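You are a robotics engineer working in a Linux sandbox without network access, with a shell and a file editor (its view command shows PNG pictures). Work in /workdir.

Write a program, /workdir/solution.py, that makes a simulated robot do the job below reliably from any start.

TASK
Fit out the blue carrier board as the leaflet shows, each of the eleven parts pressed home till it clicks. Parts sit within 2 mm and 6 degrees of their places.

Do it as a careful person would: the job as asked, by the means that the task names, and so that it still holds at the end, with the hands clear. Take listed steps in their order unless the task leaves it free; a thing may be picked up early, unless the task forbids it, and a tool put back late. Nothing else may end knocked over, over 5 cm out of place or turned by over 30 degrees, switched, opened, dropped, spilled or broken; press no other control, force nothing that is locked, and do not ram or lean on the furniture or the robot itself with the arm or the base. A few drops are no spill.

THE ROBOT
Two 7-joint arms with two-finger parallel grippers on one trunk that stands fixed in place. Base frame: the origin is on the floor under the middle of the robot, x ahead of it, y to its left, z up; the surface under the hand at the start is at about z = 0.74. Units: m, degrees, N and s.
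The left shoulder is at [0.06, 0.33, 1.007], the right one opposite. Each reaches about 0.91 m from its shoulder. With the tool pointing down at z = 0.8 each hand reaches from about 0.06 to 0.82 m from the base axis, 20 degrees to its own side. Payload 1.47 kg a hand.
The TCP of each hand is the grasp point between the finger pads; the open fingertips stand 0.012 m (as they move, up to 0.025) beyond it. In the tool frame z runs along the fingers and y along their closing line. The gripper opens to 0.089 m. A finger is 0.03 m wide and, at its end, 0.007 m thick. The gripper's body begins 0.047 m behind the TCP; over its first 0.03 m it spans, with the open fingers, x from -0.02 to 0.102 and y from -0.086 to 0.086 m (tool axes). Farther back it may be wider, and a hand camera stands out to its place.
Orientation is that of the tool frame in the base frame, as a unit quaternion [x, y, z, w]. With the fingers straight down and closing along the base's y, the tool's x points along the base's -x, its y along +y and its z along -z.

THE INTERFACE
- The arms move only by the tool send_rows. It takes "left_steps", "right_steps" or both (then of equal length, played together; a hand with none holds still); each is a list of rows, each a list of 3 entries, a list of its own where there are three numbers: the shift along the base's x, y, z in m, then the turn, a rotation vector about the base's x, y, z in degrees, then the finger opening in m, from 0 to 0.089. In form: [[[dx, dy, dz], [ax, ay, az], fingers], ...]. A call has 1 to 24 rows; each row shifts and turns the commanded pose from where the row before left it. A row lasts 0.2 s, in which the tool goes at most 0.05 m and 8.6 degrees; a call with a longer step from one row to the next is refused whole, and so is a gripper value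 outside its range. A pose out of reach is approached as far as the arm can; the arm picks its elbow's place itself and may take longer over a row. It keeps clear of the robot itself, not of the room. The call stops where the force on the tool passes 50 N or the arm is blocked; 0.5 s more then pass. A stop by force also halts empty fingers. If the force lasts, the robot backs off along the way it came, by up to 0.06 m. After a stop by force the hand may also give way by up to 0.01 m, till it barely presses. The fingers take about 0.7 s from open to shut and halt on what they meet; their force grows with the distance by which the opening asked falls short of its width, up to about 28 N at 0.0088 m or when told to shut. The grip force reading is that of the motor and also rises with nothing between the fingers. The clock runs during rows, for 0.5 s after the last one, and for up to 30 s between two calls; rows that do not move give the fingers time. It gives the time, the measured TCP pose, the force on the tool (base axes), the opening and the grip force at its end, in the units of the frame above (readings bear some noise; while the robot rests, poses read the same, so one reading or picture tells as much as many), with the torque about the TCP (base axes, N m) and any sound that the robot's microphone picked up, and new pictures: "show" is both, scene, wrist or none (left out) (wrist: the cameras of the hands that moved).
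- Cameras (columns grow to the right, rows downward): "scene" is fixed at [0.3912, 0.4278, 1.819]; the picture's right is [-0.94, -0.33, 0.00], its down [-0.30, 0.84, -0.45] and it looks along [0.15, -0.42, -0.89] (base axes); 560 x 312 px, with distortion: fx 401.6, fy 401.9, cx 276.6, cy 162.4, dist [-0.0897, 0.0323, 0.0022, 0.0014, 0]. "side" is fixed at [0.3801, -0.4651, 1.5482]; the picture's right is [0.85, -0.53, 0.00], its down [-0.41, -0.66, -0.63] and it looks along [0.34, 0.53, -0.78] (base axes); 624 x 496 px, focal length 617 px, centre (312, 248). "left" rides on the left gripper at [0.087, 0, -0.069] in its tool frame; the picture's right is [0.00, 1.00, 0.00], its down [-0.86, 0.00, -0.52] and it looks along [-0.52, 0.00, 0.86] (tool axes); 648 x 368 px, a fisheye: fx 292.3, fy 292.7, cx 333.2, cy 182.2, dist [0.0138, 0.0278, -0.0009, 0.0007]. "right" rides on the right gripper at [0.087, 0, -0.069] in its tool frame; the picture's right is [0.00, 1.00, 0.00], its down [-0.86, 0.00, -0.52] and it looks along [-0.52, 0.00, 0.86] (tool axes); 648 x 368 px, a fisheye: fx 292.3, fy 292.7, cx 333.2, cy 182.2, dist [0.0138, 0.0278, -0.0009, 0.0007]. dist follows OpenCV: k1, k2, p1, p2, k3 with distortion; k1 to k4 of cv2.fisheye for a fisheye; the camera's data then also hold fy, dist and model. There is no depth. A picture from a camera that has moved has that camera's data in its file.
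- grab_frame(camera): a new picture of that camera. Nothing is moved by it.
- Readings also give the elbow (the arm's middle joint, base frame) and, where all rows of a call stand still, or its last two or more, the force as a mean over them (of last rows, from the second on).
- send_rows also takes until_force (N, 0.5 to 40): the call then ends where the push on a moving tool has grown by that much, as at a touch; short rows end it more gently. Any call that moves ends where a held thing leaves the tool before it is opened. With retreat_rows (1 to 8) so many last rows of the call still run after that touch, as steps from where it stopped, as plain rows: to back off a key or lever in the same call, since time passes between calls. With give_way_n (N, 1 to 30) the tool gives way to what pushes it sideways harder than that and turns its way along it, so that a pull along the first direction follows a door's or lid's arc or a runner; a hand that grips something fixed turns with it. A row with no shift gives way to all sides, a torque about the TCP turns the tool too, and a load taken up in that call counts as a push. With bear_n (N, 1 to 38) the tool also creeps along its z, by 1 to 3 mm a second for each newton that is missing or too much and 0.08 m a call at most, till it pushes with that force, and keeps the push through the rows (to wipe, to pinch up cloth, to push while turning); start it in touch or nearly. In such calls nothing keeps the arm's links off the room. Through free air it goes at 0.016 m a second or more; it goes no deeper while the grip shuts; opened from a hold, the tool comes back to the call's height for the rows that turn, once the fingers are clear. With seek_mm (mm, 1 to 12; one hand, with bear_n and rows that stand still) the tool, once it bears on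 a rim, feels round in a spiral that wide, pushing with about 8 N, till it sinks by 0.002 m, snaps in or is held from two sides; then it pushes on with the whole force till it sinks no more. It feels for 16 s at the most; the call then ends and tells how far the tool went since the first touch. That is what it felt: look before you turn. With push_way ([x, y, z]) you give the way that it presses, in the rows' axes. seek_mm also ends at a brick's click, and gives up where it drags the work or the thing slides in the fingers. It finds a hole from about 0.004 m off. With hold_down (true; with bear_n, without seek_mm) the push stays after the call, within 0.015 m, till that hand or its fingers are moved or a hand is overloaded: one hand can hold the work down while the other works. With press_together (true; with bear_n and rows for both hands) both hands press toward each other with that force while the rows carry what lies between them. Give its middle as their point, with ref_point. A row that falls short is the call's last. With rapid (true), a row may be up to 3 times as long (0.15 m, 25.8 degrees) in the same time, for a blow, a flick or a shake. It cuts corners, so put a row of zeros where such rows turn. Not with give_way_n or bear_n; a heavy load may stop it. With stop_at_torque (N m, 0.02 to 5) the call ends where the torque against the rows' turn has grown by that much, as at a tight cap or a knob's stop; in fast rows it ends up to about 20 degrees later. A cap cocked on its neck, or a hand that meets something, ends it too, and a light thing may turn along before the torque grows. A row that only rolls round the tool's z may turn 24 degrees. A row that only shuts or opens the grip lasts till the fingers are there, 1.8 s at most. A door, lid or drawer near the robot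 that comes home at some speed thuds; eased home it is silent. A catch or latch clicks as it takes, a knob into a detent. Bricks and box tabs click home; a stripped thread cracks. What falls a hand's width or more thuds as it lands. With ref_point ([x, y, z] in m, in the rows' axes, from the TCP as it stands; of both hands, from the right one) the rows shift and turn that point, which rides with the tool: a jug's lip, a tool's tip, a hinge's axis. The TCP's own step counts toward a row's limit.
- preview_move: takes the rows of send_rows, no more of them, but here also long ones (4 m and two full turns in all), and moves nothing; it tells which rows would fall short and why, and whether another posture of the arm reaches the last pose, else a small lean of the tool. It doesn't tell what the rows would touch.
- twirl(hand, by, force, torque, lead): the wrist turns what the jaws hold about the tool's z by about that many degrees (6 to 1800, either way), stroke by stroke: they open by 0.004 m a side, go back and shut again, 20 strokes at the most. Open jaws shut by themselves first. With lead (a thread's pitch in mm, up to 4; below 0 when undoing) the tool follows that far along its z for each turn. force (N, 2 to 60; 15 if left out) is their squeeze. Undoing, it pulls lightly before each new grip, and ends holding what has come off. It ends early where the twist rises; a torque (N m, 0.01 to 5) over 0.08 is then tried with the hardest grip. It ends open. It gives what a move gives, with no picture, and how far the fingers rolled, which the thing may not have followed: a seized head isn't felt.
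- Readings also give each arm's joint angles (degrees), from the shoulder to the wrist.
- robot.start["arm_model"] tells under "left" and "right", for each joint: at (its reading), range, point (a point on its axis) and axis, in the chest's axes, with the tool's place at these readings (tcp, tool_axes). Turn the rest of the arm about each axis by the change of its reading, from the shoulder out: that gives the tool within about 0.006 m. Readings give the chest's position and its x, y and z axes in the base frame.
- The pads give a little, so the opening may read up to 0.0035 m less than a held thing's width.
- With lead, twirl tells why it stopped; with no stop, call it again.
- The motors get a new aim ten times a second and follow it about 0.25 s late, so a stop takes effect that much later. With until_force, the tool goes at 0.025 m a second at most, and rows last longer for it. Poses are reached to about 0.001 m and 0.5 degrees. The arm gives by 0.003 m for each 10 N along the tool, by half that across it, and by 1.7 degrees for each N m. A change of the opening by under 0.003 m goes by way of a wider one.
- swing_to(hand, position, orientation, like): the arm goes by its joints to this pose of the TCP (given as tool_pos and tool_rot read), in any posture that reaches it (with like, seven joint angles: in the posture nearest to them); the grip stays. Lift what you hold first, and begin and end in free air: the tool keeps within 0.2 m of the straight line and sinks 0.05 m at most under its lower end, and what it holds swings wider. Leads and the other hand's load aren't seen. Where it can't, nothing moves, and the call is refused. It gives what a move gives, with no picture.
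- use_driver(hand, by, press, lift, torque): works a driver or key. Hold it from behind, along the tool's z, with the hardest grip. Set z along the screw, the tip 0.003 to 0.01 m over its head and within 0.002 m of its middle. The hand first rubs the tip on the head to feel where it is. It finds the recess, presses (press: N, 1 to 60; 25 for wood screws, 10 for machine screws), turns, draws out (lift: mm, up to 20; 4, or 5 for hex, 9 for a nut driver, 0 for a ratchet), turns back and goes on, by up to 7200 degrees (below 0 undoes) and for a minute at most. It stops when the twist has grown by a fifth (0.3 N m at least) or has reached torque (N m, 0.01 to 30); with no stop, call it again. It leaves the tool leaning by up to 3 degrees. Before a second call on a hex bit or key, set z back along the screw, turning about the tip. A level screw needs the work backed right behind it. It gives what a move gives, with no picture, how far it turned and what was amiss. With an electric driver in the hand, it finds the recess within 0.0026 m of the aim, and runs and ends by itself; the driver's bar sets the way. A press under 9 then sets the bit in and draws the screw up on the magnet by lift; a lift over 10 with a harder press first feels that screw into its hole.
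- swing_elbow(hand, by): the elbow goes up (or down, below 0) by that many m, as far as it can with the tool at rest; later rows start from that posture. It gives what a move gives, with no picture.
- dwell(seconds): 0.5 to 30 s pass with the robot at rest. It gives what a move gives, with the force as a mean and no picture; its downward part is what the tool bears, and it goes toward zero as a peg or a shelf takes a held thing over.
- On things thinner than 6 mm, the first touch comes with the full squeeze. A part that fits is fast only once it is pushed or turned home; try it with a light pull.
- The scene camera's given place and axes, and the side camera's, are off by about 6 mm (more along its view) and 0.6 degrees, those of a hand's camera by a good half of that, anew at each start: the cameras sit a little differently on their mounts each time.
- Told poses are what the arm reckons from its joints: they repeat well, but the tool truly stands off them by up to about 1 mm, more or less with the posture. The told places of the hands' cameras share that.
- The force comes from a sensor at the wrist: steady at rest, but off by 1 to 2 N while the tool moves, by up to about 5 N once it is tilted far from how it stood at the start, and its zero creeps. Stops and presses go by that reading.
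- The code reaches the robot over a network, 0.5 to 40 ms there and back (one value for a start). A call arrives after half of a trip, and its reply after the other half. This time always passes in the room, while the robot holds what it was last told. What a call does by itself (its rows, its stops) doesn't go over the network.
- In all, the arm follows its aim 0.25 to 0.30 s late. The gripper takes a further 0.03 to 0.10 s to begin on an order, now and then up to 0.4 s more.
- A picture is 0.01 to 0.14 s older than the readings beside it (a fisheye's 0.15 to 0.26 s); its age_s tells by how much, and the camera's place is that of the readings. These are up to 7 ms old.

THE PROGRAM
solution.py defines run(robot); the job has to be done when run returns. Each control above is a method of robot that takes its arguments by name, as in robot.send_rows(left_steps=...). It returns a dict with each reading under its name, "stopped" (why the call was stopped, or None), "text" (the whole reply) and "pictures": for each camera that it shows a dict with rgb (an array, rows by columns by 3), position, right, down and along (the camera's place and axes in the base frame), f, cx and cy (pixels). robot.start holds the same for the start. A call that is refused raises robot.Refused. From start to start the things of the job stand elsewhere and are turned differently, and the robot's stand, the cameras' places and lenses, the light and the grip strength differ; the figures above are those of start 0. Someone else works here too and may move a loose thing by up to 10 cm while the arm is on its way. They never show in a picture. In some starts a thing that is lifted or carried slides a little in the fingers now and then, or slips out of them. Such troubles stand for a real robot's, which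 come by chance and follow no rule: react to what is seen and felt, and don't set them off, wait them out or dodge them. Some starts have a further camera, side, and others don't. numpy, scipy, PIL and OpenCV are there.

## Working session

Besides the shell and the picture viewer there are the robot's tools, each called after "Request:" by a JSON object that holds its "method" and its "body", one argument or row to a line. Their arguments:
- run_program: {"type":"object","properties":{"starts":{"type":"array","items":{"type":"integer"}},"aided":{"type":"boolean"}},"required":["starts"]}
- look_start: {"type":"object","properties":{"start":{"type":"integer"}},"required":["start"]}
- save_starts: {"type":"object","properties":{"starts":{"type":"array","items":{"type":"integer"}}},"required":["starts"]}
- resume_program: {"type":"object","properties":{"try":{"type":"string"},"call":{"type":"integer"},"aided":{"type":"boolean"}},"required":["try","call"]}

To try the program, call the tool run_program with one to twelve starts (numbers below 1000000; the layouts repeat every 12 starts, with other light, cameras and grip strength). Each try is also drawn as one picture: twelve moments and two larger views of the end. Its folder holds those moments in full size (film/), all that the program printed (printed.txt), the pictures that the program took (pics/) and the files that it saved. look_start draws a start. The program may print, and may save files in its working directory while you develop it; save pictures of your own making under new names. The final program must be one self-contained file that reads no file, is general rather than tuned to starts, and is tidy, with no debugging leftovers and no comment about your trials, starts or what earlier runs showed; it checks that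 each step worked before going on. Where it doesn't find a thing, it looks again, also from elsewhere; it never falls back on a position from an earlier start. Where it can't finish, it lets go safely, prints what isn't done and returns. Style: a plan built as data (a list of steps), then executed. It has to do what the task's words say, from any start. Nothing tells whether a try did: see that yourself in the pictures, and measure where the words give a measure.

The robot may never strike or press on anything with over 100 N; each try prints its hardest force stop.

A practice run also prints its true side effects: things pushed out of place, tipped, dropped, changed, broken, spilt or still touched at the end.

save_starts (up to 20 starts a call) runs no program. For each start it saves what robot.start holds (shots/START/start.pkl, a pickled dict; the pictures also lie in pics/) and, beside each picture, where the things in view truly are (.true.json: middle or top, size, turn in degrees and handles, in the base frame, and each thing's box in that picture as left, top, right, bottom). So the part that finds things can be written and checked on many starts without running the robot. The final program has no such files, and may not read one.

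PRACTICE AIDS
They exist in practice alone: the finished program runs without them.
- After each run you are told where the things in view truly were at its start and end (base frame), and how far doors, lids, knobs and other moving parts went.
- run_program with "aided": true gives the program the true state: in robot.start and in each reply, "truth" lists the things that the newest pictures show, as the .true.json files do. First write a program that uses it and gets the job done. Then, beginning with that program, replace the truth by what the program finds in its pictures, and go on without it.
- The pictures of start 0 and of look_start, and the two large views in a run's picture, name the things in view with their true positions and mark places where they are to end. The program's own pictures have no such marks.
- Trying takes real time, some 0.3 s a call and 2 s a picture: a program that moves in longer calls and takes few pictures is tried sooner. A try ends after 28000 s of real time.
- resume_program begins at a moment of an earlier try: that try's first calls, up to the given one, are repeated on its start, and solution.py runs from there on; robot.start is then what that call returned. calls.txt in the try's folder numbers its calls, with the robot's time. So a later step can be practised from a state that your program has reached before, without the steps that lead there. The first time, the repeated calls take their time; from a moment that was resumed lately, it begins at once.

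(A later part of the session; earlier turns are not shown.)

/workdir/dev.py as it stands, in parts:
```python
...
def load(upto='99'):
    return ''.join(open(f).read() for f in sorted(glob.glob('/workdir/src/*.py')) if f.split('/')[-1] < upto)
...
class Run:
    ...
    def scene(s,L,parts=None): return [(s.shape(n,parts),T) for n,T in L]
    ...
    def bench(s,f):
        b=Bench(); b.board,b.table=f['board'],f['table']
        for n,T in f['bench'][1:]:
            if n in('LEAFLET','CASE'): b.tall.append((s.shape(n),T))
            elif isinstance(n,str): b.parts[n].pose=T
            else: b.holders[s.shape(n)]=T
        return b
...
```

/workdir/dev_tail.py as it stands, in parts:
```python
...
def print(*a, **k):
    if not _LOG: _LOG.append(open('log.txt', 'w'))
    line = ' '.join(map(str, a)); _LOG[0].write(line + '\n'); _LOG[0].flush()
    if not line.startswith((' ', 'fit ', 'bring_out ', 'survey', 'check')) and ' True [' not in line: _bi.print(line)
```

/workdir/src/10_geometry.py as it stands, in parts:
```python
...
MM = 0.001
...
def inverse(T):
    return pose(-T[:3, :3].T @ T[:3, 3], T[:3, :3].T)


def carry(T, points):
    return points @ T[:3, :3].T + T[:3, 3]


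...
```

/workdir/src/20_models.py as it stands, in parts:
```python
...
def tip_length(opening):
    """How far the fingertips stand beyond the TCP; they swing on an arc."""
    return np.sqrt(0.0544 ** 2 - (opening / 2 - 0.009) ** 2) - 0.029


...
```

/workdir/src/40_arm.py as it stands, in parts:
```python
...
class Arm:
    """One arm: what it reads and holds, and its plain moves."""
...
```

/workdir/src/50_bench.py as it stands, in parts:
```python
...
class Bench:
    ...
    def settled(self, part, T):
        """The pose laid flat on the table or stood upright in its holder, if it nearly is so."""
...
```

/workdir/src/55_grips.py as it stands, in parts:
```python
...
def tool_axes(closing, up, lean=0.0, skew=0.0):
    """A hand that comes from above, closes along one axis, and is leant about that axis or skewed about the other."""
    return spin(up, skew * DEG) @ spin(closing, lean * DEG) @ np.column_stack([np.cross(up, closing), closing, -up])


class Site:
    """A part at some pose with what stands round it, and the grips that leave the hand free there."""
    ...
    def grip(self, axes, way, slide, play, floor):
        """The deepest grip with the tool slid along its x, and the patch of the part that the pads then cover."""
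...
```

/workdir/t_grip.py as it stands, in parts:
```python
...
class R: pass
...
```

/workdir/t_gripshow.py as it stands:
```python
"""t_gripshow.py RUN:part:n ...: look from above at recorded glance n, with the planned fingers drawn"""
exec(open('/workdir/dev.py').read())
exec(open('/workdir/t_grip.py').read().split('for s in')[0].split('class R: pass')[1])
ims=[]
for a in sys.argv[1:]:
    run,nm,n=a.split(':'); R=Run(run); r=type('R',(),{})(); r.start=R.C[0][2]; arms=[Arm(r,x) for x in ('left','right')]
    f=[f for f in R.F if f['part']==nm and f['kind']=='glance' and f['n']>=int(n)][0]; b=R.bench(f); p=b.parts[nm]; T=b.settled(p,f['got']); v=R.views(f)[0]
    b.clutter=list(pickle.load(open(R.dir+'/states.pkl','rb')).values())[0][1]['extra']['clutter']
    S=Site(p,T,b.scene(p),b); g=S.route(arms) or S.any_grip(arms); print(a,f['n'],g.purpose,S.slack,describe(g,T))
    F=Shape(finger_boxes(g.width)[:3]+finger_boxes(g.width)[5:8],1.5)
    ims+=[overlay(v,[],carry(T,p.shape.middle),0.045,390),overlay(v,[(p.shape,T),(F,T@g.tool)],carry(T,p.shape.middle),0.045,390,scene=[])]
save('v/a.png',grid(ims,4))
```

```bash
cd /workdir && grep -h "red fuse" /tmp/w_new.txt | grep -v "hand_over\|press_home" | head -30; echo; grep -h "put_down" /tmp/w_new.txt | head -80; ls -d runs/*start{7,103,211,319,427,547} 2>/dev/null
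```

```text
023_start316 100 red fuse put_down l cost 1.9 close x skew 0 tilt 15 camyaw 153 w 19/27 tcp [ 0.  26.6 12.8] # 0.4
023_start319 542 red fuse put_down r cost 4.9 close x skew 24 tilt 0 camyaw -151 w 23/27 tcp [ 5.3 23.3 -6.6] # 3.9
023_start319 573 red fuse put_down l cost 4.4 close x skew 18 tilt 0 camyaw 36 w 20/24 tcp [  4.3  22.8 -10. ] # 13.4
023_start321 500 red fuse put_down r cost 1.0 close x skew 0 tilt 0 camyaw 70 w 19/33 tcp [  0.  -25.1  10.5] # 0.4
023_start322 478 red fuse put_down r cost 2.6 close x skew 12 tilt 0 camyaw -142 w 21/25 tcp [  2.1 -24.4  19.3] # 2.4
025_start422 65 red fuse put_down r cost 8.9 close z skew 18 tilt 54 camyaw -86 w 26/40 tcp [10.9 27.5  8. ] # 25.8
025_start422 93 red fuse put_down r cost 7.7 close z skew 18 tilt 42 camyaw -83 w 26/30 tcp [ -6.4 -28.    6.6] # 27.1
025_start422 129 red fuse put_down r cost 4.3 close z skew 12 tilt 3 camyaw 87 w 25/39 tcp [  0.2 -26.5   4.3] # 4.6
025_start422 161 red fuse put_down r cost 3.1 close z skew 0 tilt 11 camyaw 86 w 22/36 tcp [ -3.  -25.8   4.1] # 2.5

023_start312 68 power module put_down r cost 1.9 close x skew 0 tilt 30 camyaw -116 w 42/56 tcp [ 0.  23.2 11.6] # 0.2
023_start312 330 relay put_down l cost 0.9 close x skew 0 tilt 0 camyaw 61 w 23/37 tcp [ 0.  30.6 19. ] # 0.2
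023_start314 400 blue fuse put_down r cost 1.5 close x skew 0 tilt 10 camyaw 87 w 19/27 tcp [ 0.  25.5  7.5] # 1.4
023_start315 68 power module put_down r cost 1.7 close x skew 0 tilt 30 camyaw -129 w 42/56 tcp [ 0.  23.2 11.6] # 0.2
023_start316 64 relay put_down l cost 0.7 close x skew 0 tilt 15 camyaw 160 w 23/37 tcp [ 0.  21.8 12.6] # 0.1
023_start316 100 red fuse put_down l cost 1.9 close x skew 0 tilt 15 camyaw 153 w 19/27 tcp [ 0.  26.6 12.8] # 0.4
023_start317 108 blue fuse put_down r cost 1.5 close x skew 0 tilt 15 camyaw 150 w 19/33 tcp [ 0.  26.6  5.3] # 0.5
023_start318 293 relay put_down l cost 0.8 close x skew 0 tilt 15 camyaw -149 w 23/37 tcp [ 0.  21.8 10.2] # 0.2
023_start319 69 power module put_down l cost 0.8 close x skew 0 tilt 15 camyaw 154 w 42/56 tcp [ 0.  21.8 17.9] # 0.2
023_start319 455 blue fuse put_down r cost 1.5 close x skew 0 tilt 15 camyaw 60 w 19/33 tcp [ 0.  26.6  9.7] # 0.5
023_start319 542 red fuse put_down r cost 4.9 close x skew 24 tilt 0 camyaw -151 w 23/27 tcp [ 5.3 23.3 -6.6] # 3.9
023_start319 573 red fuse put_down l cost 4.4 close x skew 18 tilt 0 camyaw 36 w 20/24 tcp [  4.3  22.8 -10. ] # 13.4
023_start320 291 relay put_down r cost 0.4 close x skew 0 tilt 0 camyaw 130 w 23/37 tcp [ 0.  18.6 13. ] # 0.1
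023_start321 500 red fuse put_down r cost 1.0 close x skew 0 tilt 0 camyaw 70 w 19/33 tcp [  0.  -25.1  10.5] # 0.4
023_start322 478 red fuse put_down r cost 2.6 close x skew 12 tilt 0 camyaw -142 w 21/25 tcp [  2.1 -24.4  19.3] # 2.4
023_start323 67 blue fuse put_down l cost 3.2 close x skew 0 tilt 30 camyaw 122 w 19/33 tcp [ 0.  27.9  9.7] # 1.1
023_start323 429 power module put_down l cost 3.5 close x skew 24 tilt 22 camyaw 79 w 51/65 tcp [ -1.2 -27.3  12.3] # 2.0
023_start323 460 power module put_down l cost 2.8 close x skew 12 tilt 22 camyaw 91 w 45/53 tcp [ -2.1 -28.    0.1] # 1.0
023_start323 493 power module put_down l cost 2.0 close x skew 0 tilt 12 camyaw -85 w 42/56 tcp [  0.  -24.7   4.6] # 1.1
025_start422 65 red fuse put_down r cost 8.9 close z skew 18 tilt 54 camyaw -86 w 26/40 tcp [10.9 27.5  8. ] # 25.8
025_start422 93 red fuse put_down r cost 7.7 close z skew 18 tilt 42 camyaw -83 w 26/30 tcp [ -6.4 -28.    6.6] # 27.1
025_start422 129 red fuse put_down r cost 4.3 close z skew 12 tilt 3 camyaw 87 w 25/39 tcp [  0.2 -26.5   4.3] # 4.6
025_start422 161 red fuse put_down r cost 3.1 close z skew 0 tilt 11 camyaw 86 w 22/36 tcp [ -3.  -25.8   4.1] # 2.5
runs/007_start7
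runs/018_start7
runs/020_start103
runs/022_start211
runs/023_start319
runs/024_start427
runs/027_start547
```

```bash
cd /workdir && grep -n -B3 -A12 "bring_out red fuse\|fit red fuse" runs/027_start547/log.txt | head -80; cat t_grip.py | head -30
```

```text
23-power module: 0.43 True [ 0.386  -0.0124  0.7461]
24-bring_out blue fuse
25-  [call 103 t 147 real 1104]
26:bring_out red fuse
27-  [call 103 t 147 real 1105]
28-fit red module
29-  [call 103 t 147 real 1122]
30-  seen from above: 0.71 0.75 0.71 0.75 [ 0.3  0.2 -0.   0.3 -0.6  0.2]
31-  left grip press_home 0.4 play 7 [ 0.2  0.5 -0.2 -0.1  0.1 -0.3]
32-  width 8.0 8.5 [ 0.4 -0.2  0.2]
33-  aim: board 0.62 [-0.1  0.1  0.  -0.  -0.  -0. ]
34-     [0.  0.1 2.8] [ 0.5 -0.1  6.5 -0.   0.   0. ] [] 8.5
35-     [ 0.4 -0.3  4.2] [ 0.1 -0.1  5.9 -0.2 -0.2  0. ] [] 8.5
36-     [ 1.1 -0.1  7.4] [ 0.  -0.4  5.2 -0.   0.   0.1] [] 8.5
37-     [ 1.4 -0.7  9.2] [-0.2 -0.3  4.9 -0.1 -0.2  0.1] [] 8.5
38-     [ 0.   0.2 12.3] [-0.1 -0.2  3.7 -0.1 -0.2  0.1] [] 8.5
--
173-     [ 0.9 -0.1 12.3] [-0.1 -0.2  4.3  0.1 -0.4  0. ] [] 6.0
174-     [ 1.7  1.9 10.4] [ 0.2 -0.2  1.2 -0.  -0.1  0. ] ['heard: snap'] 6.0
175-  blue fuse seated: 0.45 0.89 [ -0.    0.    0.9  -0.7   0.5 179.9]
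176:fit red fuse
177-  [call 541 t 833 real 2016]
178-  seen from above: 0.58 0.56 0.58 0.56 [-0.2  0.  -0.  -0.1 -0.1  0.8]
179-  right grip put_down 4.9 play 2 [-0.2 -0.2  0.1  0.1 -0.   0. ]
180-  width 23.3 0.0 [ 0.  -0.5  0.2]
181-the fingers did not close on the red fuse
182-red fuse: 0.00 False [ 0.4578 -0.029   0.7426]
183-red fuse: 0.00 False [ 0.4578 -0.029   0.7426]
184-red fuse: 0.06 False [ 0.4578 -0.029   0.7426]
185-red fuse: 0.00 False [ 0.4578 -0.029   0.7426]
186-red fuse: 0.09 False [0.5355 0.0313 0.7716]
187-the red fuse is not to be seen
188-red fuse: 0.00 False [0.5355 0.0313 0.7716]
exec(open('/workdir/dev.py').read())
class R: pass
def describe(g,T):
    if g is None: return None
    W=T@g.tool; return f'{g.arm.side[0]} cost {g.cost:.1f} close {"xyz"[np.abs(g.tool[:3,1]).argmax()]} skew {np.degrees(np.arccos(np.abs(g.tool[:3,1]).max())):.0f} tilt {np.degrees(np.arccos(min(1,-W[2,2]))):.0f} camyaw {np.degrees(np.arctan2(-W[1,0],-W[0,0])):.0f} w {g.width*1e3:.0f}/{g.opening*1e3:.0f} tcp {np.round(g.tool[:3,3]*1e3,1)}'
for s in map(int,sys.argv[1:]):
    b=full_bench(s); r=R(); r.start=calls(f'00[67]_start{s}')[0][2]; arms=[Arm(r,x) for x in ('left','right')]
    for p in b.parts.values(): p.pose=b.settled(p,p.pose)
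    first={p:b.scene(p) for p in b.parts.values()}
    for p in b.parts.values():
        t=time.time(); S=Site(p,p.pose,b.scene(p),b.table)
        g=S.fitting_grip(arms,b.seat(p),b.scene(p)) or S.giving_grip(arms); kind='   '
        if g is None: g=Site(p,p.pose,first[p],b.table).any_grip(arms); kind='ANY'
        if kind=='ANY' or g.cost>2.5: print(s,f'{p.name:14}',kind,describe(g,p.pose),round(time.time()-t,1),flush=True)
        p.pose=b.seat(p)
```

```bash
cd /workdir && for r in 020_start103 022_start211 023_start319; do echo == $r; grep -A14 "^fit red fuse" runs/$r/log.txt; done; echo == 427; tail -12 runs/024_start427/printed.txt; timeout 500 python3 t_gripshow.py "027_start547:red fuse:541" "023_start319:red fuse:573"
```

```text
== 020_start103
fit red fuse
  [call 540 t 714 real 1066]
  seen from above: 0.66 0.59 0.66 0.59 [ 0.2  0.1 -0.  -0.4 -0.6  0.9]
  right grip put_down 4.4 play 2 [ 0.2  0.2  0.5  0.1 -0.2 -0.3]
  width 20.2 19.1 [-0.3  0.3  2.8]
red fuse: 0.42 True [ 0.3859 -0.0099  0.7424]
  seen from above: 0.73 0.68 0.73 0.68 [-0.5 -0.2 -0.   0.1  0.2 -0.2]
  left grip hand_over 2.0 play 7 [ 0.4  0.2  0.2  0.1 -0.1  0.1]
  width 18.3 18.4 [0.  1.4 1.4]
  in the giving hand: 0.61 0.53 [ 0.1  3.2 -4.6  2.3 -0.  -0.1]
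  right grip press_home 1.1 play 7 [ 0.  -0.5  0.1 -0.  -0.   0.1]
  width 6.0 6.4 [-0.2  0.2 -0.3]
  face on: 0.57 0.77 [-0.3  0.   2.8 -0.  -0.6  0. ]
  aim: board 0.60 [-0.5 -0.2  0.3  0.  -0.   0. ]
     [0.8 0.2 2.3] [ 0.7  0.3  6.6 -0.   0.2 -0. ] [] 6.0
== 022_start211
fit red fuse
  [call 540 t 752 real 1568]
  seen from above: 0.61 0.61 0.61 0.61 [ 0.3  0.9 -0.   0.3  0.  -0. ]
  left grip put_down 3.9 play 4 [ 1.  -0.3 19.5  0.   0.1  0.1]
the fingers did not get down to the red fuse
red fuse: 0.29 True [ 0.457  -0.0295  0.7423]
  seen from above: 0.63 0.44 0.63 0.44 [ 0.3  1.  -0.   0.1 -0.  -0.2]
  left grip put_down 4.4 play 2 [ 0.2  0.6  0.3  0.2 -0.   0.2]
  width 20.2 19.6 [-0.5  0.2 -0.3]
red fuse: 0.36 True [ 0.3893 -0.007   0.7423]
  seen from above: 0.75 0.66 0.75 0.66 [-0.3 -0.2 -0.  -0.3 -0.2 -0.7]
  left grip hand_over 2.0 play 7 [ 0.8  0.1 -0.1 -0.1  0.1 -0. ]
  width 18.3 18.5 [-0.7 -0.5 -0.1]
  in the giving hand: 0.66 0.50 [-0.  -0.5 -2.9  0.3 -0.   0. ]
  right grip press_home 1.1 play 7 [-0.3  0.3  0.6  0.1  0.1  0. ]
== 023_start319
fit red fuse
  [call 539 t 723 real 1845]
  seen from above: 0.59 0.57 0.59 0.57 [-0.   0.4 -0.   0.1 -0.2  0.1]
  right grip put_down 4.9 play 2 [ 0.9 -0.2 19.8 -0.3 -0.1 -0.2]
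the fingers did not get down to the red fuse
red fuse: 0.36 True [ 0.4561 -0.0292  0.7419]
  seen from above: 0.62 0.48 0.62 0.48 [ 0.1  0.4 -0.   0.2  0.2  1. ]
  right grip put_down 4.4 play 2 [ 0.4  0.9  0.5 -0.1 -0.1 -0.2]
  width 20.2 18.7 [0.1 0.4 2.8]
red fuse: 0.45 True [ 0.3892 -0.0061  0.7419]
  seen from above: 0.74 0.67 0.74 0.67 [-0.7  0.3 -0.  -0.2 -0.1 -0.2]
  left grip hand_over 2.0 play 7 [ 0.   0.4  0.4 -0.   0.   0.1]
  width 18.3 18.5 [-0.6 -0.3 -0.3]
  in the giving hand: 0.66 0.42 [ 0.   0.9 -1.4 -1.8 -0.1  0.1]
  right grip press_home 0.6 play 7 [ 0.2  0.6 -0.3 -0.2 -0.2  0.1]
== 427
fit orange module
fit cooler
the fingers did not close on the cooler
fit radio
fit clock
fit relay
fit power module
fit blue fuse
fit red fuse
the red fuse slipped in the fingers
check
All eleven parts are home.
027_start547:red fuse:541 544 put_down 1.0 l cost 4.9 close x skew 24 tilt 0 camyaw -151 w 23/27 tcp [ -5.3 -23.3  -6.6]
023_start319:red fuse:573 573 put_down 0.4 l cost 4.4 close x skew 18 tilt 0 camyaw 36 w 20/24 tcp [  4.3  22.8 -10. ]
```

View /workdir/v/a.png

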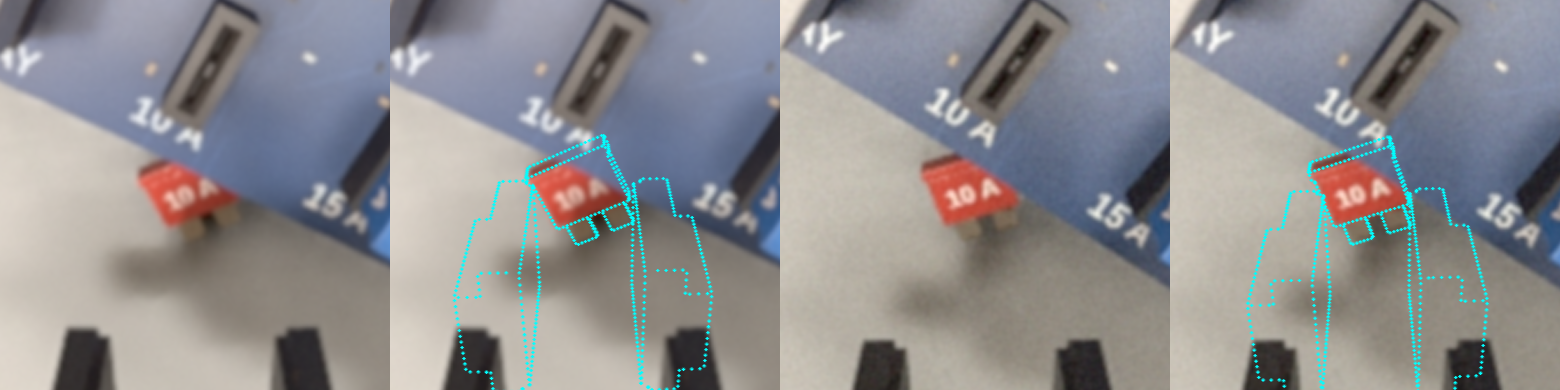

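```bash
cd /workdir && cat > t_sides.py <<'EOF'
exec(open('/workdir/dev.py').read())
exec(open('/workdir/t_grip.py').read().split('for s in')[0].split('class R: pass')[1])
for a in sys.argv[1:]:
    run,nm,n=a.split(':'); R=Run(run); r=type('R',(),{})(); r.start=R.C[0][2]; arms=[Arm(r,x) for x in ('left','right')]
    f=[f for f in R.F if f['part']==nm and f['kind']=='glance' and f['n']>=int(n)][0]; b=R.bench(f); p=b.parts[nm]; T=b.settled(p,f['got'])
    b.clutter=list(pickle.load(open(R.dir+'/states.pkl','rb')).values())[0][1]['extra']['clutter']
    S=Site(p,T,b.scene(p),b)
    print(a, (inverse(b.board)@T)[:3,3].round(4), np.round((inverse(b.board)@T)[:3,:3],2).tolist())
    for slack in (1.0,0.4):
      S.slack=slack
      for closing in S.level:
        if closing.sum()<0: continue
        for skew in (-30,-24,-18,-12,-8,-4,0,4,8,12,18,24,30):
          for lean in (0,-8,8):
            axes=tool_axes(closing,S.up,lean,skew); out=[]
            for slide in np.arange(-27,28,0.75)*MM:
              for play in (2*MM,1.2*MM):
                g,patch=S.grip(axes,-axes[:,2],slide,play,S.underside)
                if len(patch)<5: continue
                k=np.abs(axes[:,1]).argmax(); cov=[]
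                for bnd in p.body.bounds[:,k]:
                    face=p.sections[k].copy(); face[:,k]=bnd
                    face=carry(inverse(g.tool),face); cov.append(int(((np.abs(face[:,0])<14.5*MM)&(face[:,2]<tip_length(g.width)-0.5*MM)).sum()))
                out.append((min(cov),len(patch),cov,round(slide*1e3,1),play*1e3,g.width*1e3))
            for play in (2,1.2):
              o=[x for x in out if abs(x[4]-play)<.01]
              if o: print('  slack',slack,'closing',closing,'skew',skew,'lean',lean,max(o))
EOF
timeout 550 python3 t_sides.py "027_start547:red fuse:541" 2>&1 | awk '{ if ($0 !~ /\(0, /) print }' | head -120
```

```text
027_start547:red fuse:541 [-0.1301 -0.0393 -0.017 ] [[0.8, 0.0, 0.6], [-0.6, -0.0, 0.8], [0.0, -1.0, -0.0]]
  slack 1.0 closing [1. 0. 0.] skew -30 lean 0 (8, 32, [52, 8], np.float64(-14.2), 2.0, np.float64(25.6))
  slack 1.0 closing [1. 0. 0.] skew -30 lean 0 (8, 32, [52, 8], np.float64(-14.2), 1.2, np.float64(25.6))
  slack 1.0 closing [1. 0. 0.] skew -30 lean 8 (3, 8, [19, 3], np.float64(-12.0), 2.0, np.float64(25.6))
  slack 1.0 closing [1. 0. 0.] skew -30 lean 8 (3, 8, [19, 3], np.float64(-12.0), 1.2, np.float64(25.6))
  slack 1.0 closing [1. 0. 0.] skew -24 lean 0 (12, 28, [44, 12], np.float64(-15.0), 2.0, np.float64(23.3))
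  slack 1.0 closing [1. 0. 0.] skew -24 lean 0 (12, 28, [44, 12], np.float64(-15.0), 1.2, np.float64(23.3))
  slack 1.0 closing [1. 0. 0.] skew -24 lean 8 (3, 7, [15, 3], np.float64(-12.8), 2.0, np.float64(24.400000000000002))
  slack 1.0 closing [1. 0. 0.] skew -24 lean 8 (3, 7, [15, 3], np.float64(-12.8), 1.2, np.float64(24.400000000000002))
  slack 1.0 closing [1. 0. 0.] skew -18 lean 0 (4, 20, [32, 4], np.float64(-17.2), 2.0, np.float64(20.5))
  slack 1.0 closing [1. 0. 0.] skew -18 lean 0 (4, 20, [32, 4], np.float64(-17.2), 1.2, np.float64(20.5))
  slack 1.0 closing [1. 0. 0.] skew -18 lean 8 (2, 5, [8, 2], np.float64(-15.0), 2.0, np.float64(21.2))
  slack 1.0 closing [1. 0. 0.] skew -18 lean 8 (2, 5, [8, 2], np.float64(-15.0), 1.2, np.float64(21.2))
  slack 1.0 closing [1. 0. 0.] skew -12 lean 0 (4, 12, [20, 4], np.float64(-18.8), 1.2, np.float64(19.099999999999998))
  slack 1.0 closing [0. 0. 1.] skew 8 lean -8 (4, 6, [7, 4], np.float64(16.5), 2.0, np.float64(22.599999999999998))
  slack 1.0 closing [0. 0. 1.] skew 8 lean -8 (5, 6, [7, 5], np.float64(15.8), 1.2, np.float64(23.099999999999998))
  slack 1.0 closing [0. 0. 1.] skew 12 lean 0 (8, 16, [20, 8], np.float64(20.2), 2.0, np.float64(22.8))
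  slack 1.0 closing [0. 0. 1.] skew 12 lean 0 (8, 16, [20, 8], np.float64(20.2), 1.2, np.float64(22.8))
  slack 1.0 closing [0. 0. 1.] skew 12 lean -8 (8, 11, [15, 8], np.float64(12.8), 2.0, np.float64(24.5))
  slack 1.0 closing [0. 0. 1.] skew 12 lean -8 (8, 11, [15, 8], np.float64(12.8), 1.2, np.float64(24.5))
  slack 1.0 closing [0. 0. 1.] skew 18 lean 0 (28, 40, [48, 28], np.float64(14.2), 2.0, np.float64(25.5))
  slack 1.0 closing [0. 0. 1.] skew 18 lean 0 (28, 40, [48, 28], np.float64(14.2), 1.2, np.float64(25.5))
  slack 1.0 closing [0. 0. 1.] skew 18 lean -8 (13, 18, [22, 13], np.float64(9.8), 2.0, np.float64(25.9))
  slack 1.0 closing [0. 0. 1.] skew 18 lean -8 (16, 21, [28, 16], np.float64(8.2), 1.2, np.float64(25.9))
  slack 1.0 closing [0. 0. 1.] skew 24 lean 0 (44, 60, [72, 44], np.float64(9.8), 2.0, np.float64(26.700000000000003))
  slack 1.0 closing [0. 0. 1.] skew 24 lean 0 (44, 60, [72, 44], np.float64(9.8), 1.2, np.float64(26.700000000000003))
  slack 1.0 closing [0. 0. 1.] skew 24 lean -8 (16, 22, [32, 16], np.float64(7.5), 2.0, np.float64(26.700000000000003))
  slack 1.0 closing [0. 0. 1.] skew 24 lean -8 (16, 22, [32, 16], np.float64(7.5), 1.2, np.float64(26.700000000000003))
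  slack 1.0 closing [0. 0. 1.] skew 24 lean 8 (16, 29, [40, 16], np.float64(16.5), 2.0, np.float64(25.8))
  slack 1.0 closing [0. 0. 1.] skew 24 lean 8 (16, 29, [40, 16], np.float64(16.5), 1.2, np.float64(25.8))
  slack 1.0 closing [0. 0. 1.] skew 30 lean 0 (52, 72, [76, 52], np.float64(7.5), 2.0, np.float64(27.3))
  slack 1.0 closing [0. 0. 1.] skew 30 lean 0 (52, 72, [76, 52], np.float64(7.5), 1.2, np.float64(27.3))
  slack 1.0 closing [0. 0. 1.] skew 30 lean -8 (20, 30, [39, 20], np.float64(5.2), 2.0, np.float64(27.3))
  slack 1.0 closing [0. 0. 1.] skew 30 lean -8 (20, 30, [39, 20], np.float64(5.2), 1.2, np.float64(27.3))
  slack 1.0 closing [0. 0. 1.] skew 30 lean 8 (34, 47, [58, 34], np.float64(11.2), 2.0, np.float64(27.3))
  slack 1.0 closing [0. 0. 1.] skew 30 lean 8 (34, 47, [58, 34], np.float64(11.2), 1.2, np.float64(27.3))
  slack 0.4 closing [1. 0. 0.] skew -30 lean 0 (15, 45, [70, 15], np.float64(-13.5), 2.0, np.float64(25.6))
  slack 0.4 closing [1. 0. 0.] skew -30 lean 0 (20, 50, [75, 20], np.float64(-12.8), 1.2, np.float64(25.6))
  slack 0.4 closing [1. 0. 0.] skew -30 lean -8 (3, 28, [52, 3], np.float64(-15.8), 2.0, np.float64(24.6))
  slack 0.4 closing [1. 0. 0.] skew -30 lean -8 (7, 32, [55, 7], np.float64(-15.0), 1.2, np.float64(25.3))
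  slack 0.4 closing [1. 0. 0.] skew -30 lean 8 (6, 17, [31, 6], np.float64(-11.2), 2.0, np.float64(25.6))
  slack 0.4 closing [1. 0. 0.] skew -30 lean 8 (8, 19, [33, 8], np.float64(-10.5), 1.2, np.float64(25.6))
  slack 0.4 closing [1. 0. 0.] skew -24 lean 0 (15, 35, [55, 15], np.float64(-15.0), 2.0, np.float64(23.3))
  slack 0.4 closing [1. 0. 0.] skew -24 lean 0 (15, 35, [55, 15], np.float64(-15.0), 1.2, np.float64(23.3))
  slack 0.4 closing [1. 0. 0.] skew -24 lean 8 (6, 14, [23, 6], np.float64(-12.8), 2.0, np.float64(24.400000000000002))
  slack 0.4 closing [1. 0. 0.] skew -24 lean 8 (6, 14, [23, 6], np.float64(-12.8), 1.2, np.float64(24.400000000000002))
  slack 0.4 closing [1. 0. 0.] skew -18 lean 0 (10, 25, [45, 10], np.float64(-16.5), 2.0, np.float64(20.9))
  slack 0.4 closing [1. 0. 0.] skew -18 lean 0 (15, 30, [45, 15], np.float64(-15.8), 1.2, np.float64(20.9))
  slack 0.4 closing [1. 0. 0.] skew -18 lean 8 (4, 10, [17, 4], np.float64(-14.2), 2.0, np.float64(22.1))
  slack 0.4 closing [1. 0. 0.] skew -18 lean 8 (4, 10, [17, 4], np.float64(-14.2), 1.2, np.float64(22.1))
  slack 0.4 closing [1. 0. 0.] skew -12 lean 0 (5, 15, [25, 5], np.float64(-18.8), 1.2, np.float64(19.099999999999998))
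  slack 0.4 closing [1. 0. 0.] skew -12 lean 8 (3, 6, [10, 3], np.float64(-16.5), 2.0, np.float64(19.7))
  slack 0.4 closing [1. 0. 0.] skew -12 lean 8 (4, 8, [12, 4], np.float64(-15.8), 1.2, np.float64(20.0))
  slack 0.4 closing [1. 0. 0.] skew -8 lean 8 (4, 6, [9, 4], np.float64(-16.5), 1.2, np.float64(19.2))
  slack 0.4 closing [0. 0. 1.] skew 8 lean -8 (8, 10, [12, 8], np.float64(16.5), 2.0, np.float64(22.599999999999998))
  slack 0.4 closing [0. 0. 1.] skew 8 lean -8 (10, 12, [14, 10], np.float64(15.8), 1.2, np.float64(23.099999999999998))
  slack 0.4 closing [0. 0. 1.] skew 12 lean 0 (10, 20, [25, 10], np.float64(20.2), 2.0, np.float64(22.8))
  slack 0.4 closing [0. 0. 1.] skew 12 lean 0 (10, 20, [25, 10], np.float64(20.2), 1.2, np.float64(22.8))
  slack 0.4 closing [0. 0. 1.] skew 12 lean -8 (14, 18, [23, 14], np.float64(12.8), 2.0, np.float64(24.5))
  slack 0.4 closing [0. 0. 1.] skew 12 lean -8 (14, 18, [23, 14], np.float64(12.8), 1.2, np.float64(24.5))
  slack 0.4 closing [0. 0. 1.] skew 18 lean 0 (35, 50, [60, 35], np.float64(14.2), 2.0, np.float64(25.5))
  slack 0.4 closing [0. 0. 1.] skew 18 lean 0 (35, 50, [60, 35], np.float64(14.2), 1.2, np.float64(25.5))
  slack 0.4 closing [0. 0. 1.] skew 18 lean -8 (24, 32, [39, 24], np.float64(8.2), 2.0, np.float64(25.9))
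  slack 0.4 closing [0. 0. 1.] skew 18 lean -8 (24, 32, [39, 24], np.float64(8.2), 1.2, np.float64(25.9))
  slack 0.4 closing [0. 0. 1.] skew 24 lean 0 (60, 80, [95, 60], np.float64(9.0), 2.0, np.float64(26.700000000000003))
  slack 0.4 closing [0. 0. 1.] skew 24 lean 0 (60, 80, [95, 60], np.float64(9.0), 1.2, np.float64(26.700000000000003))
  slack 0.4 closing [0. 0. 1.] skew 24 lean -8 (26, 38, [46, 26], np.float64(6.8), 2.0, np.float64(26.700000000000003))
  slack 0.4 closing [0. 0. 1.] skew 24 lean -8 (26, 38, [46, 26], np.float64(6.8), 1.2, np.float64(26.700000000000003))
  slack 0.4 closing [0. 0. 1.] skew 24 lean 8 (20, 34, [47, 20], np.float64(16.5), 2.0, np.float64(25.8))
  slack 0.4 closing [0. 0. 1.] skew 24 lean 8 (20, 34, [47, 20], np.float64(16.5), 1.2, np.float64(25.8))
  slack 0.4 closing [0. 0. 1.] skew 30 lean 0 (70, 95, [95, 70], np.float64(6.8), 2.0, np.float64(27.3))
  slack 0.4 closing [0. 0. 1.] skew 30 lean 0 (70, 95, [95, 70], np.float64(6.8), 1.2, np.float64(27.3))
  slack 0.4 closing [0. 0. 1.] skew 30 lean -8 (33, 43, [55, 33], np.float64(4.5), 2.0, np.float64(27.3))
  slack 0.4 closing [0. 0. 1.] skew 30 lean -8 (33, 43, [55, 33], np.float64(4.5), 1.2, np.float64(27.3))
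  slack 0.4 closing [0. 0. 1.] skew 30 lean 8 (40, 57, [71, 40], np.float64(11.2), 2.0, np.float64(27.3))
  slack 0.4 closing [0. 0. 1.] skew 30 lean 8 (40, 57, [71, 40], np.float64(11.2), 1.2, np.float64(27.3))
```

```bash
cd /workdir && cat src/40_arm.py
```

```text
# ---------------------------------------------------------------- the arms

JOINT_STIFFNESS = np.array([1500, 1500, 1000, 1000, 1000, 800, 800])
WIDE_OPEN, HOVER, CLEAR_HEIGHT = 0.089, 0.055, TABLE_HEIGHT + 0.095


class Linkage:
    """Forward and closed-form inverse kinematics of one arm, whose joints turn about z and y in turn."""

    def __init__(self, start, side):
        model = start["arm_model"][side]
        self.limits = np.radians(model["range"])
        T, points, axes = pose(start["chest position"]), [], []
        for point, axis, angle in zip(np.array(model["point"]), unit(np.array(model["axis"])), np.radians(model["at"])):
            points.append(carry(T, point))
            axes.append(T[:3, :3] @ axis)
            T = T @ pose(point, spin(axis, -angle)) @ pose(-point)
        tool = T @ pose(model["tcp"], np.array(model["tool_axes"]).T)
        self.signs = np.round(np.sum(axes, 1))
        self.shoulder, self.rest = points[0], np.round(tool[:3, :3])
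        self.upper, self.fore, self.hand = (v * [1, 0, 1] for v in (
            points[3] - points[0], points[4] - points[3], tool[:3, 3] - points[4]))
        self.span = np.linalg.norm(self.upper) + np.linalg.norm(self.fore)

    def tool(self, joints):
        R, place = np.eye(3), self.shoulder
        for index, angle in enumerate(joints * self.signs):
            R = R @ spin(EY if index % 2 else EZ, angle)
            place = place + R @ {2: self.upper, 3: self.fore, 5: self.hand}.get(index, np.zeros(3))
        return pose(place, R @ self.rest)

    def postures(self, T, slack=0.006):
        """Joint angles that reach the pose with some slack, and how awkward each set is."""
        def turns(axes, *angles):
            return Rotation.from_euler(axes, np.column_stack(angles)).as_matrix()

        def pitch(v):
            return np.arctan2(v[..., 0], v[..., 2])

        roll = np.tile(np.arange(-168, 169, 3) * DEG, 2)
        flipped = np.arange(len(roll)) >= len(roll) // 2
        wrist_axes = T[:3, :3] @ self.rest.T @ turns("Z", -roll)
        reach = T[:3, 3] - wrist_axes @ self.hand - self.shoulder
        length = np.linalg.norm(reach, axis=1)
        upper, fore = np.linalg.norm(self.upper), np.linalg.norm(self.fore)
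        elbow = (np.arccos(((length ** 2 - upper ** 2 - fore ** 2) / (2 * upper * fore)).clip(-1, 1))
                 + pitch(self.upper) - pitch(self.fore))
        in_fore = turns("Y", -elbow) @ self.upper + self.fore
        in_wrist = np.einsum("nij,ni->nj", wrist_axes, reach)
        sine = -in_wrist[:, 1] / in_fore[:, 0]
        forearm = np.arcsin(sine.clip(-1, 1))
        forearm = np.where(flipped, np.copysign(np.pi, forearm) - forearm, forearm)
        wrist = np.arctan2(np.cos(forearm) * in_fore[:, 0], in_fore[:, 2]) - pitch(in_wrist)
        wrist = (wrist + np.pi) % (2 * np.pi) - np.pi
        R = wrist_axes @ turns("YZY", -wrist, -forearm, -elbow)
        first = np.column_stack([np.arctan2(R[:, 1, 2], R[:, 0, 2]), np.arccos(R[:, 2, 2].clip(-1, 1)),
                                 np.arctan2(R[:, 2, 1], -R[:, 2, 0])])
        back = np.abs(first[:, 2]) > np.pi / 2
        first[back] = first[back] * [1, -1, 1] - np.copysign(np.pi, first[back]) * [1, 0, 1]
        joints = np.column_stack([first, elbow, forearm, wrist, roll]) * self.signs
        room = np.minimum(joints - self.limits[:, 0], self.limits[:, 1] - joints).min(1)
        good = (length < self.span - slack) & (np.abs(sine) < 1) & (room > 6 * DEG)
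        awkward = (0.5 * first[:, 2] ** 2 + 0.3 * forearm ** 2
                   + 0.3 * (first[:, 0] - np.arctan2(reach[:, 1], reach[:, 0])) ** 2
                   + 5 * (0.45 - room).clip(0) + 20 * (0.03 - (R @ self.upper)[:, 2]).clip(0)
                   + 20 * (-0.12 - reach[:, 2]).clip(0) + 20 * (length - self.span + 0.03).clip(0))
        return joints[good], awkward[good]

    def posture(self, T, near, pull=0.15):
        """The best joint angles for the pose, drawn toward some others, and their cost; or None."""
        joints, awkward = self.postures(T)
        if not len(joints):
            return None
        cost = awkward + pull * np.linalg.norm(joints - near, axis=1)
        return joints[cost.argmin()], cost.min()

    def give(self, joints):
        """How the tool shifts and turns for each newton and newton metre on it."""
        T = self.tool(joints)
        slopes = np.column_stack([difference(T, self.tool(joints + 1e-5 * e)) / 1e-5 for e in np.eye(7)])
        return slopes / JOINT_STIFFNESS @ slopes.T


def between(A, B, step=0.04, turn=8.0):
    """The poses after A on the straight way to B."""
    length, angle = gap(A, B)
    count = int(max(1, np.ceil(length / step), np.ceil(angle / turn)))
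    return [nudged(A, difference(A, B) * k / count) for k in range(1, count + 1)]


def aimed(place, yaw=0.0, lean=0.0):
    """A tool pose pointing down, turned by yaw, with its tips leant away from the robot."""
    return pose(place, spin(-EY, lean * DEG) @ spin(EZ, yaw * DEG) @ DOWN)


class Arm:
    """One arm: what it reads and holds, and its plain moves."""

    def __init__(self, robot, side):
        self.robot, self.side, self.sign = robot, side, 1 if side == "left" else -1
        self.linkage, self.lens = Linkage(robot.start, side), Lens()
        self.offsets, self.asked, self.heard = [np.zeros(3)], WIDE_OPEN, []
        self.part, self.held, self.grip = None, None, None
        self.note(robot.start)
        self.aim = self.reading

    def note(self, reply):
        self.reading = pose(reply[f"{self.side}_tool_pos"], Rotation.from_quat(reply[f"{self.side}_tool_rot"]).as_matrix())
        self.opening = reply[f"{self.side}_grip_width"]
        self.force = np.array(reply[f"{self.side}_wrist_force"])
        self.joints = np.radians(reply[f"{self.side}_joint angles"])
        self.heard += [line for line in reply["text"].splitlines() if line.startswith("heard")]
        if reply["stopped"]:
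            self.aim = self.reading
        if self.part and self.opening < self.grip.width - 2.5 * MM:
            raise Trouble(f"the {self.part.name} slipped in the fingers")
        return reply["stopped"]

    def common(self, T):
        """A pose of the arm's own reckoning in the common frame."""
        return self.lens.frame @ shifted(T, np.mean(self.offsets[-12:], 0))

    def own(self, T):
        return shifted(inverse(self.lens.frame) @ T, -np.mean(self.offsets[-12:], 0))

    @property
    def tool(self):
        return self.common(self.reading)

    def send(self, steps, **options):
        """Plays rows of shift and turn; returns why they were stopped, if they were."""
        for first in range(0, len(steps), 24):
            rows = []
            for v in steps[first:first + 24]:
                self.aim = nudged(self.aim, v)
                rows.append([v[:3].tolist(), (v[3:] / DEG).tolist(), float(self.asked)])
            try:
                reply = self.robot.send_rows(**{f"{self.side}_steps": rows}, **options)
            except self.robot.Refused as refusal:
                self.aim = self.reading
                raise Trouble(f"a move of the {self.side} arm was refused: {refusal}") from refusal
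            if self.note(reply):
                return reply["stopped"]
        return None

    def follow(self, path, **options):
        poses = [self.aim]
        for T in path:
            poses += between(poses[-1], self.own(T), 0.049, 8.55)
        return self.send([difference(a, b) for a, b in zip(poses, poses[1:])], **options)

    def move(self, *goals, step=0.04):
        """Goes straight through each goal in turn, in free air."""
        path = [self.tool]
        for goal in goals:
            if not coincide(path[-1], goal, 0.2 * MM, 0.2):
                path += between(path[-1], goal, step)
        stopped = self.follow(path[1:])
        if not coincide(self.aim, self.reading, 2.5 * MM, 1.5):
            self.aim = self.reading
        if stopped:
            raise Trouble(f"the {self.side} arm was stopped: {stopped}")

    def feel(self, goal, slow=0.008):
        """Goes to the goal till it touches something, and over the last stretch gently; tells whether it touched."""
        length = gap(self.tool, goal)[0]
        near = nudged(goal, difference(goal, self.tool) * min(1.0, slow / length))
        path = between(self.tool, near, 0.005, 3) if length > slow else []
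        return self.follow(path + between(near, goal, 0.002, 3), until_force=3.5) is not None

    def creep(self, goal, way, step):
        """Nears the goal in short steps with rests, which keep it in line, till it touches; gives the unloaded force."""
        self.rest()
        unloaded = self.force
        for _ in range(30):
            left = difference(self.tool, goal)[:3]
            ahead = -left @ way
            if ahead < 0.6 * MM or (self.force - unloaded) @ way > 1.5:
                break
            self.send([np.r_[0.7 * (left + ahead * way) - min(step, ahead) * way, 0, 0, 0], np.zeros(6), np.zeros(6)])
        return unloaded

    def fingers(self, opening):
        self.asked = min(opening, WIDE_OPEN)
        self.send([np.zeros(6)])

    def rest(self, seconds=0.5):
        self.note(self.robot.dwell(seconds=seconds))

    def look(self):
        if self.part is None and abs(self.asked - self.opening) > 2 * MM:
            self.fingers(self.asked)
        self.rest()
        view = View(self.robot.grab_frame(camera=self.side)["pictures"][self.side], self.opening, self.lens)
        self.offsets.append((view.told @ inverse(CAMERA) - self.reading)[:3, 3])
        return view

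    def strain(self, T, near=None, pull=0.15):
        """The cost of the best posture for a pose; infinite where there is none."""
        return (self.linkage.posture(T, self.joints if near is None else near, pull) or (None, np.inf))[1]

    def effort(self, T, way=EZ):
        """How awkward it is to come to a pose along a way; infinite where that cannot be done."""
        there = self.linkage.posture(T, self.joints, 0.0)
        before = there and self.linkage.posture(shifted(T, way * HOVER), there[0], 3.0)
        return there[1] if before and np.abs(before[0] - there[0]).max() < 45 * DEG else np.inf

    def detour(self, T):
        """What it costs to turn the hand afresh when it already stands over a pose."""
        length, angle = gap(self.tool, T)
        return 3.0 * (length < 0.08 and angle > 20)

    def hand(self, step=0):
        return Shape(finger_boxes(self.opening) + PALM, step)

    def lowest(self, poses):
        """The lowest point of the hand and of what it holds, over some poses."""
        corners = self.hand().corners
        if self.part:
            corners = np.r_[corners, carry(self.held, self.part.shape.corners)]
        return min(carry(T, corners)[:, 2].min() for T in poses)

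    def inward(self, T):
        return unit((self.linkage.shoulder - T[:3, 3]) * [1, 1, 0])

    def raised(self, T, extra=0.0):
        """The pose lifted clear of the bench, and drawn toward the shoulder as far as that needs."""
        T = shifted(T, EZ * (max(0.0, CLEAR_HEIGHT - self.lowest([T])) + extra))
        nearer = (shifted(T, self.inward(T) * back) for back in np.arange(0, 0.1, 0.01))
        return next((there for there in nearer if len(self.linkage.postures(there)[0])), T)

    def aside(self, near):
        """The pose in which the hand waits out of the way, turned to suit some joint angles."""
        poses = [aimed((0.32, self.sign * 0.46, TABLE_HEIGHT + 0.24), yaw) for yaw in range(0, 360, 30)]
        return min(poses, key=lambda T: self.strain(T, near, 0.5))

    def swing(self, goal, near):
        """Rises, goes by its joints to a place over the goal and comes down; tells whether there was a way."""
        ways = []
        for extras in sorted(itertools.product((0.005, 0.035, 0.075, 0.12), repeat=2), key=sum):
            tops = [self.raised(T, extra) for T, extra in zip((self.tool, goal), extras)]
            ends = [shifted(T, EX * min(0.0, 0.66 - T[0, 3])) for T in tops]
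            joints = [(self.linkage.posture(T, like, 3.0) or [like])[0] for T, like in zip(ends, (self.joints, near))]
            path = [self.linkage.tool(angles) for angles in np.linspace(*joints, 14)]
            sag = min(T[2, 3] for T in ends) - min(T[2, 3] for T in path)
            ways.append((max(0.0, sag - 0.04) + 3 * max(0.0, CLEAR_HEIGHT - self.lowest(path)), tops, ends, joints))
            if ways[-1][0] == 0:
                break
        _, tops, ends, joints = min(ways, key=lambda way: way[0])
        if gap(self.tool, ends[0])[0] > 3 * MM:
            self.move(tops[0], ends[0])
        end = self.own(ends[1])
        try:
            reply = self.robot.swing_to(hand=self.side, position=end[:3, 3].tolist(), like=(joints[1] / DEG).tolist(),
                                        orientation=Rotation.from_matrix(end[:3, :3]).as_quat().tolist())
        except self.robot.Refused:
            return False
        self.aim = end
        if self.note(reply):
            raise Trouble(f"the {self.side} arm was stopped: {reply['stopped']}")
        if gap(ends[1], goal)[0] > 0.1 * MM:
            self.move(tops[1], goal)
        return True

    def travel(self, goal):
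        """Goes up, across and down to a goal; swings where the posture changes much, if need be by way of the side."""
        posture = self.linkage.posture(goal, self.joints)
        if not posture:
            raise Trouble(f"the {self.side} arm cannot reach {goal[:3, 3].round(2)}")
        if np.abs(posture[0] - self.joints).max() < 60 * DEG:
            close = coincide(self.tool, goal, 0.02, 10)
            self.move(*([] if close else [self.raised(self.tool), self.raised(goal)]), goal)
            if coincide(self.tool, goal, 0.005, 2):
                return
        if self.swing(goal, posture[0]):
            return
        for near in (self.joints, posture[0]):
            via = self.aside(near)
            self.swing(via, self.linkage.posture(via, near, 0.5)[0])
        if not self.swing(goal, posture[0]):
            raise Trouble(f"the {self.side} arm finds no way to {goal[:3, 3].round(2)}")
```

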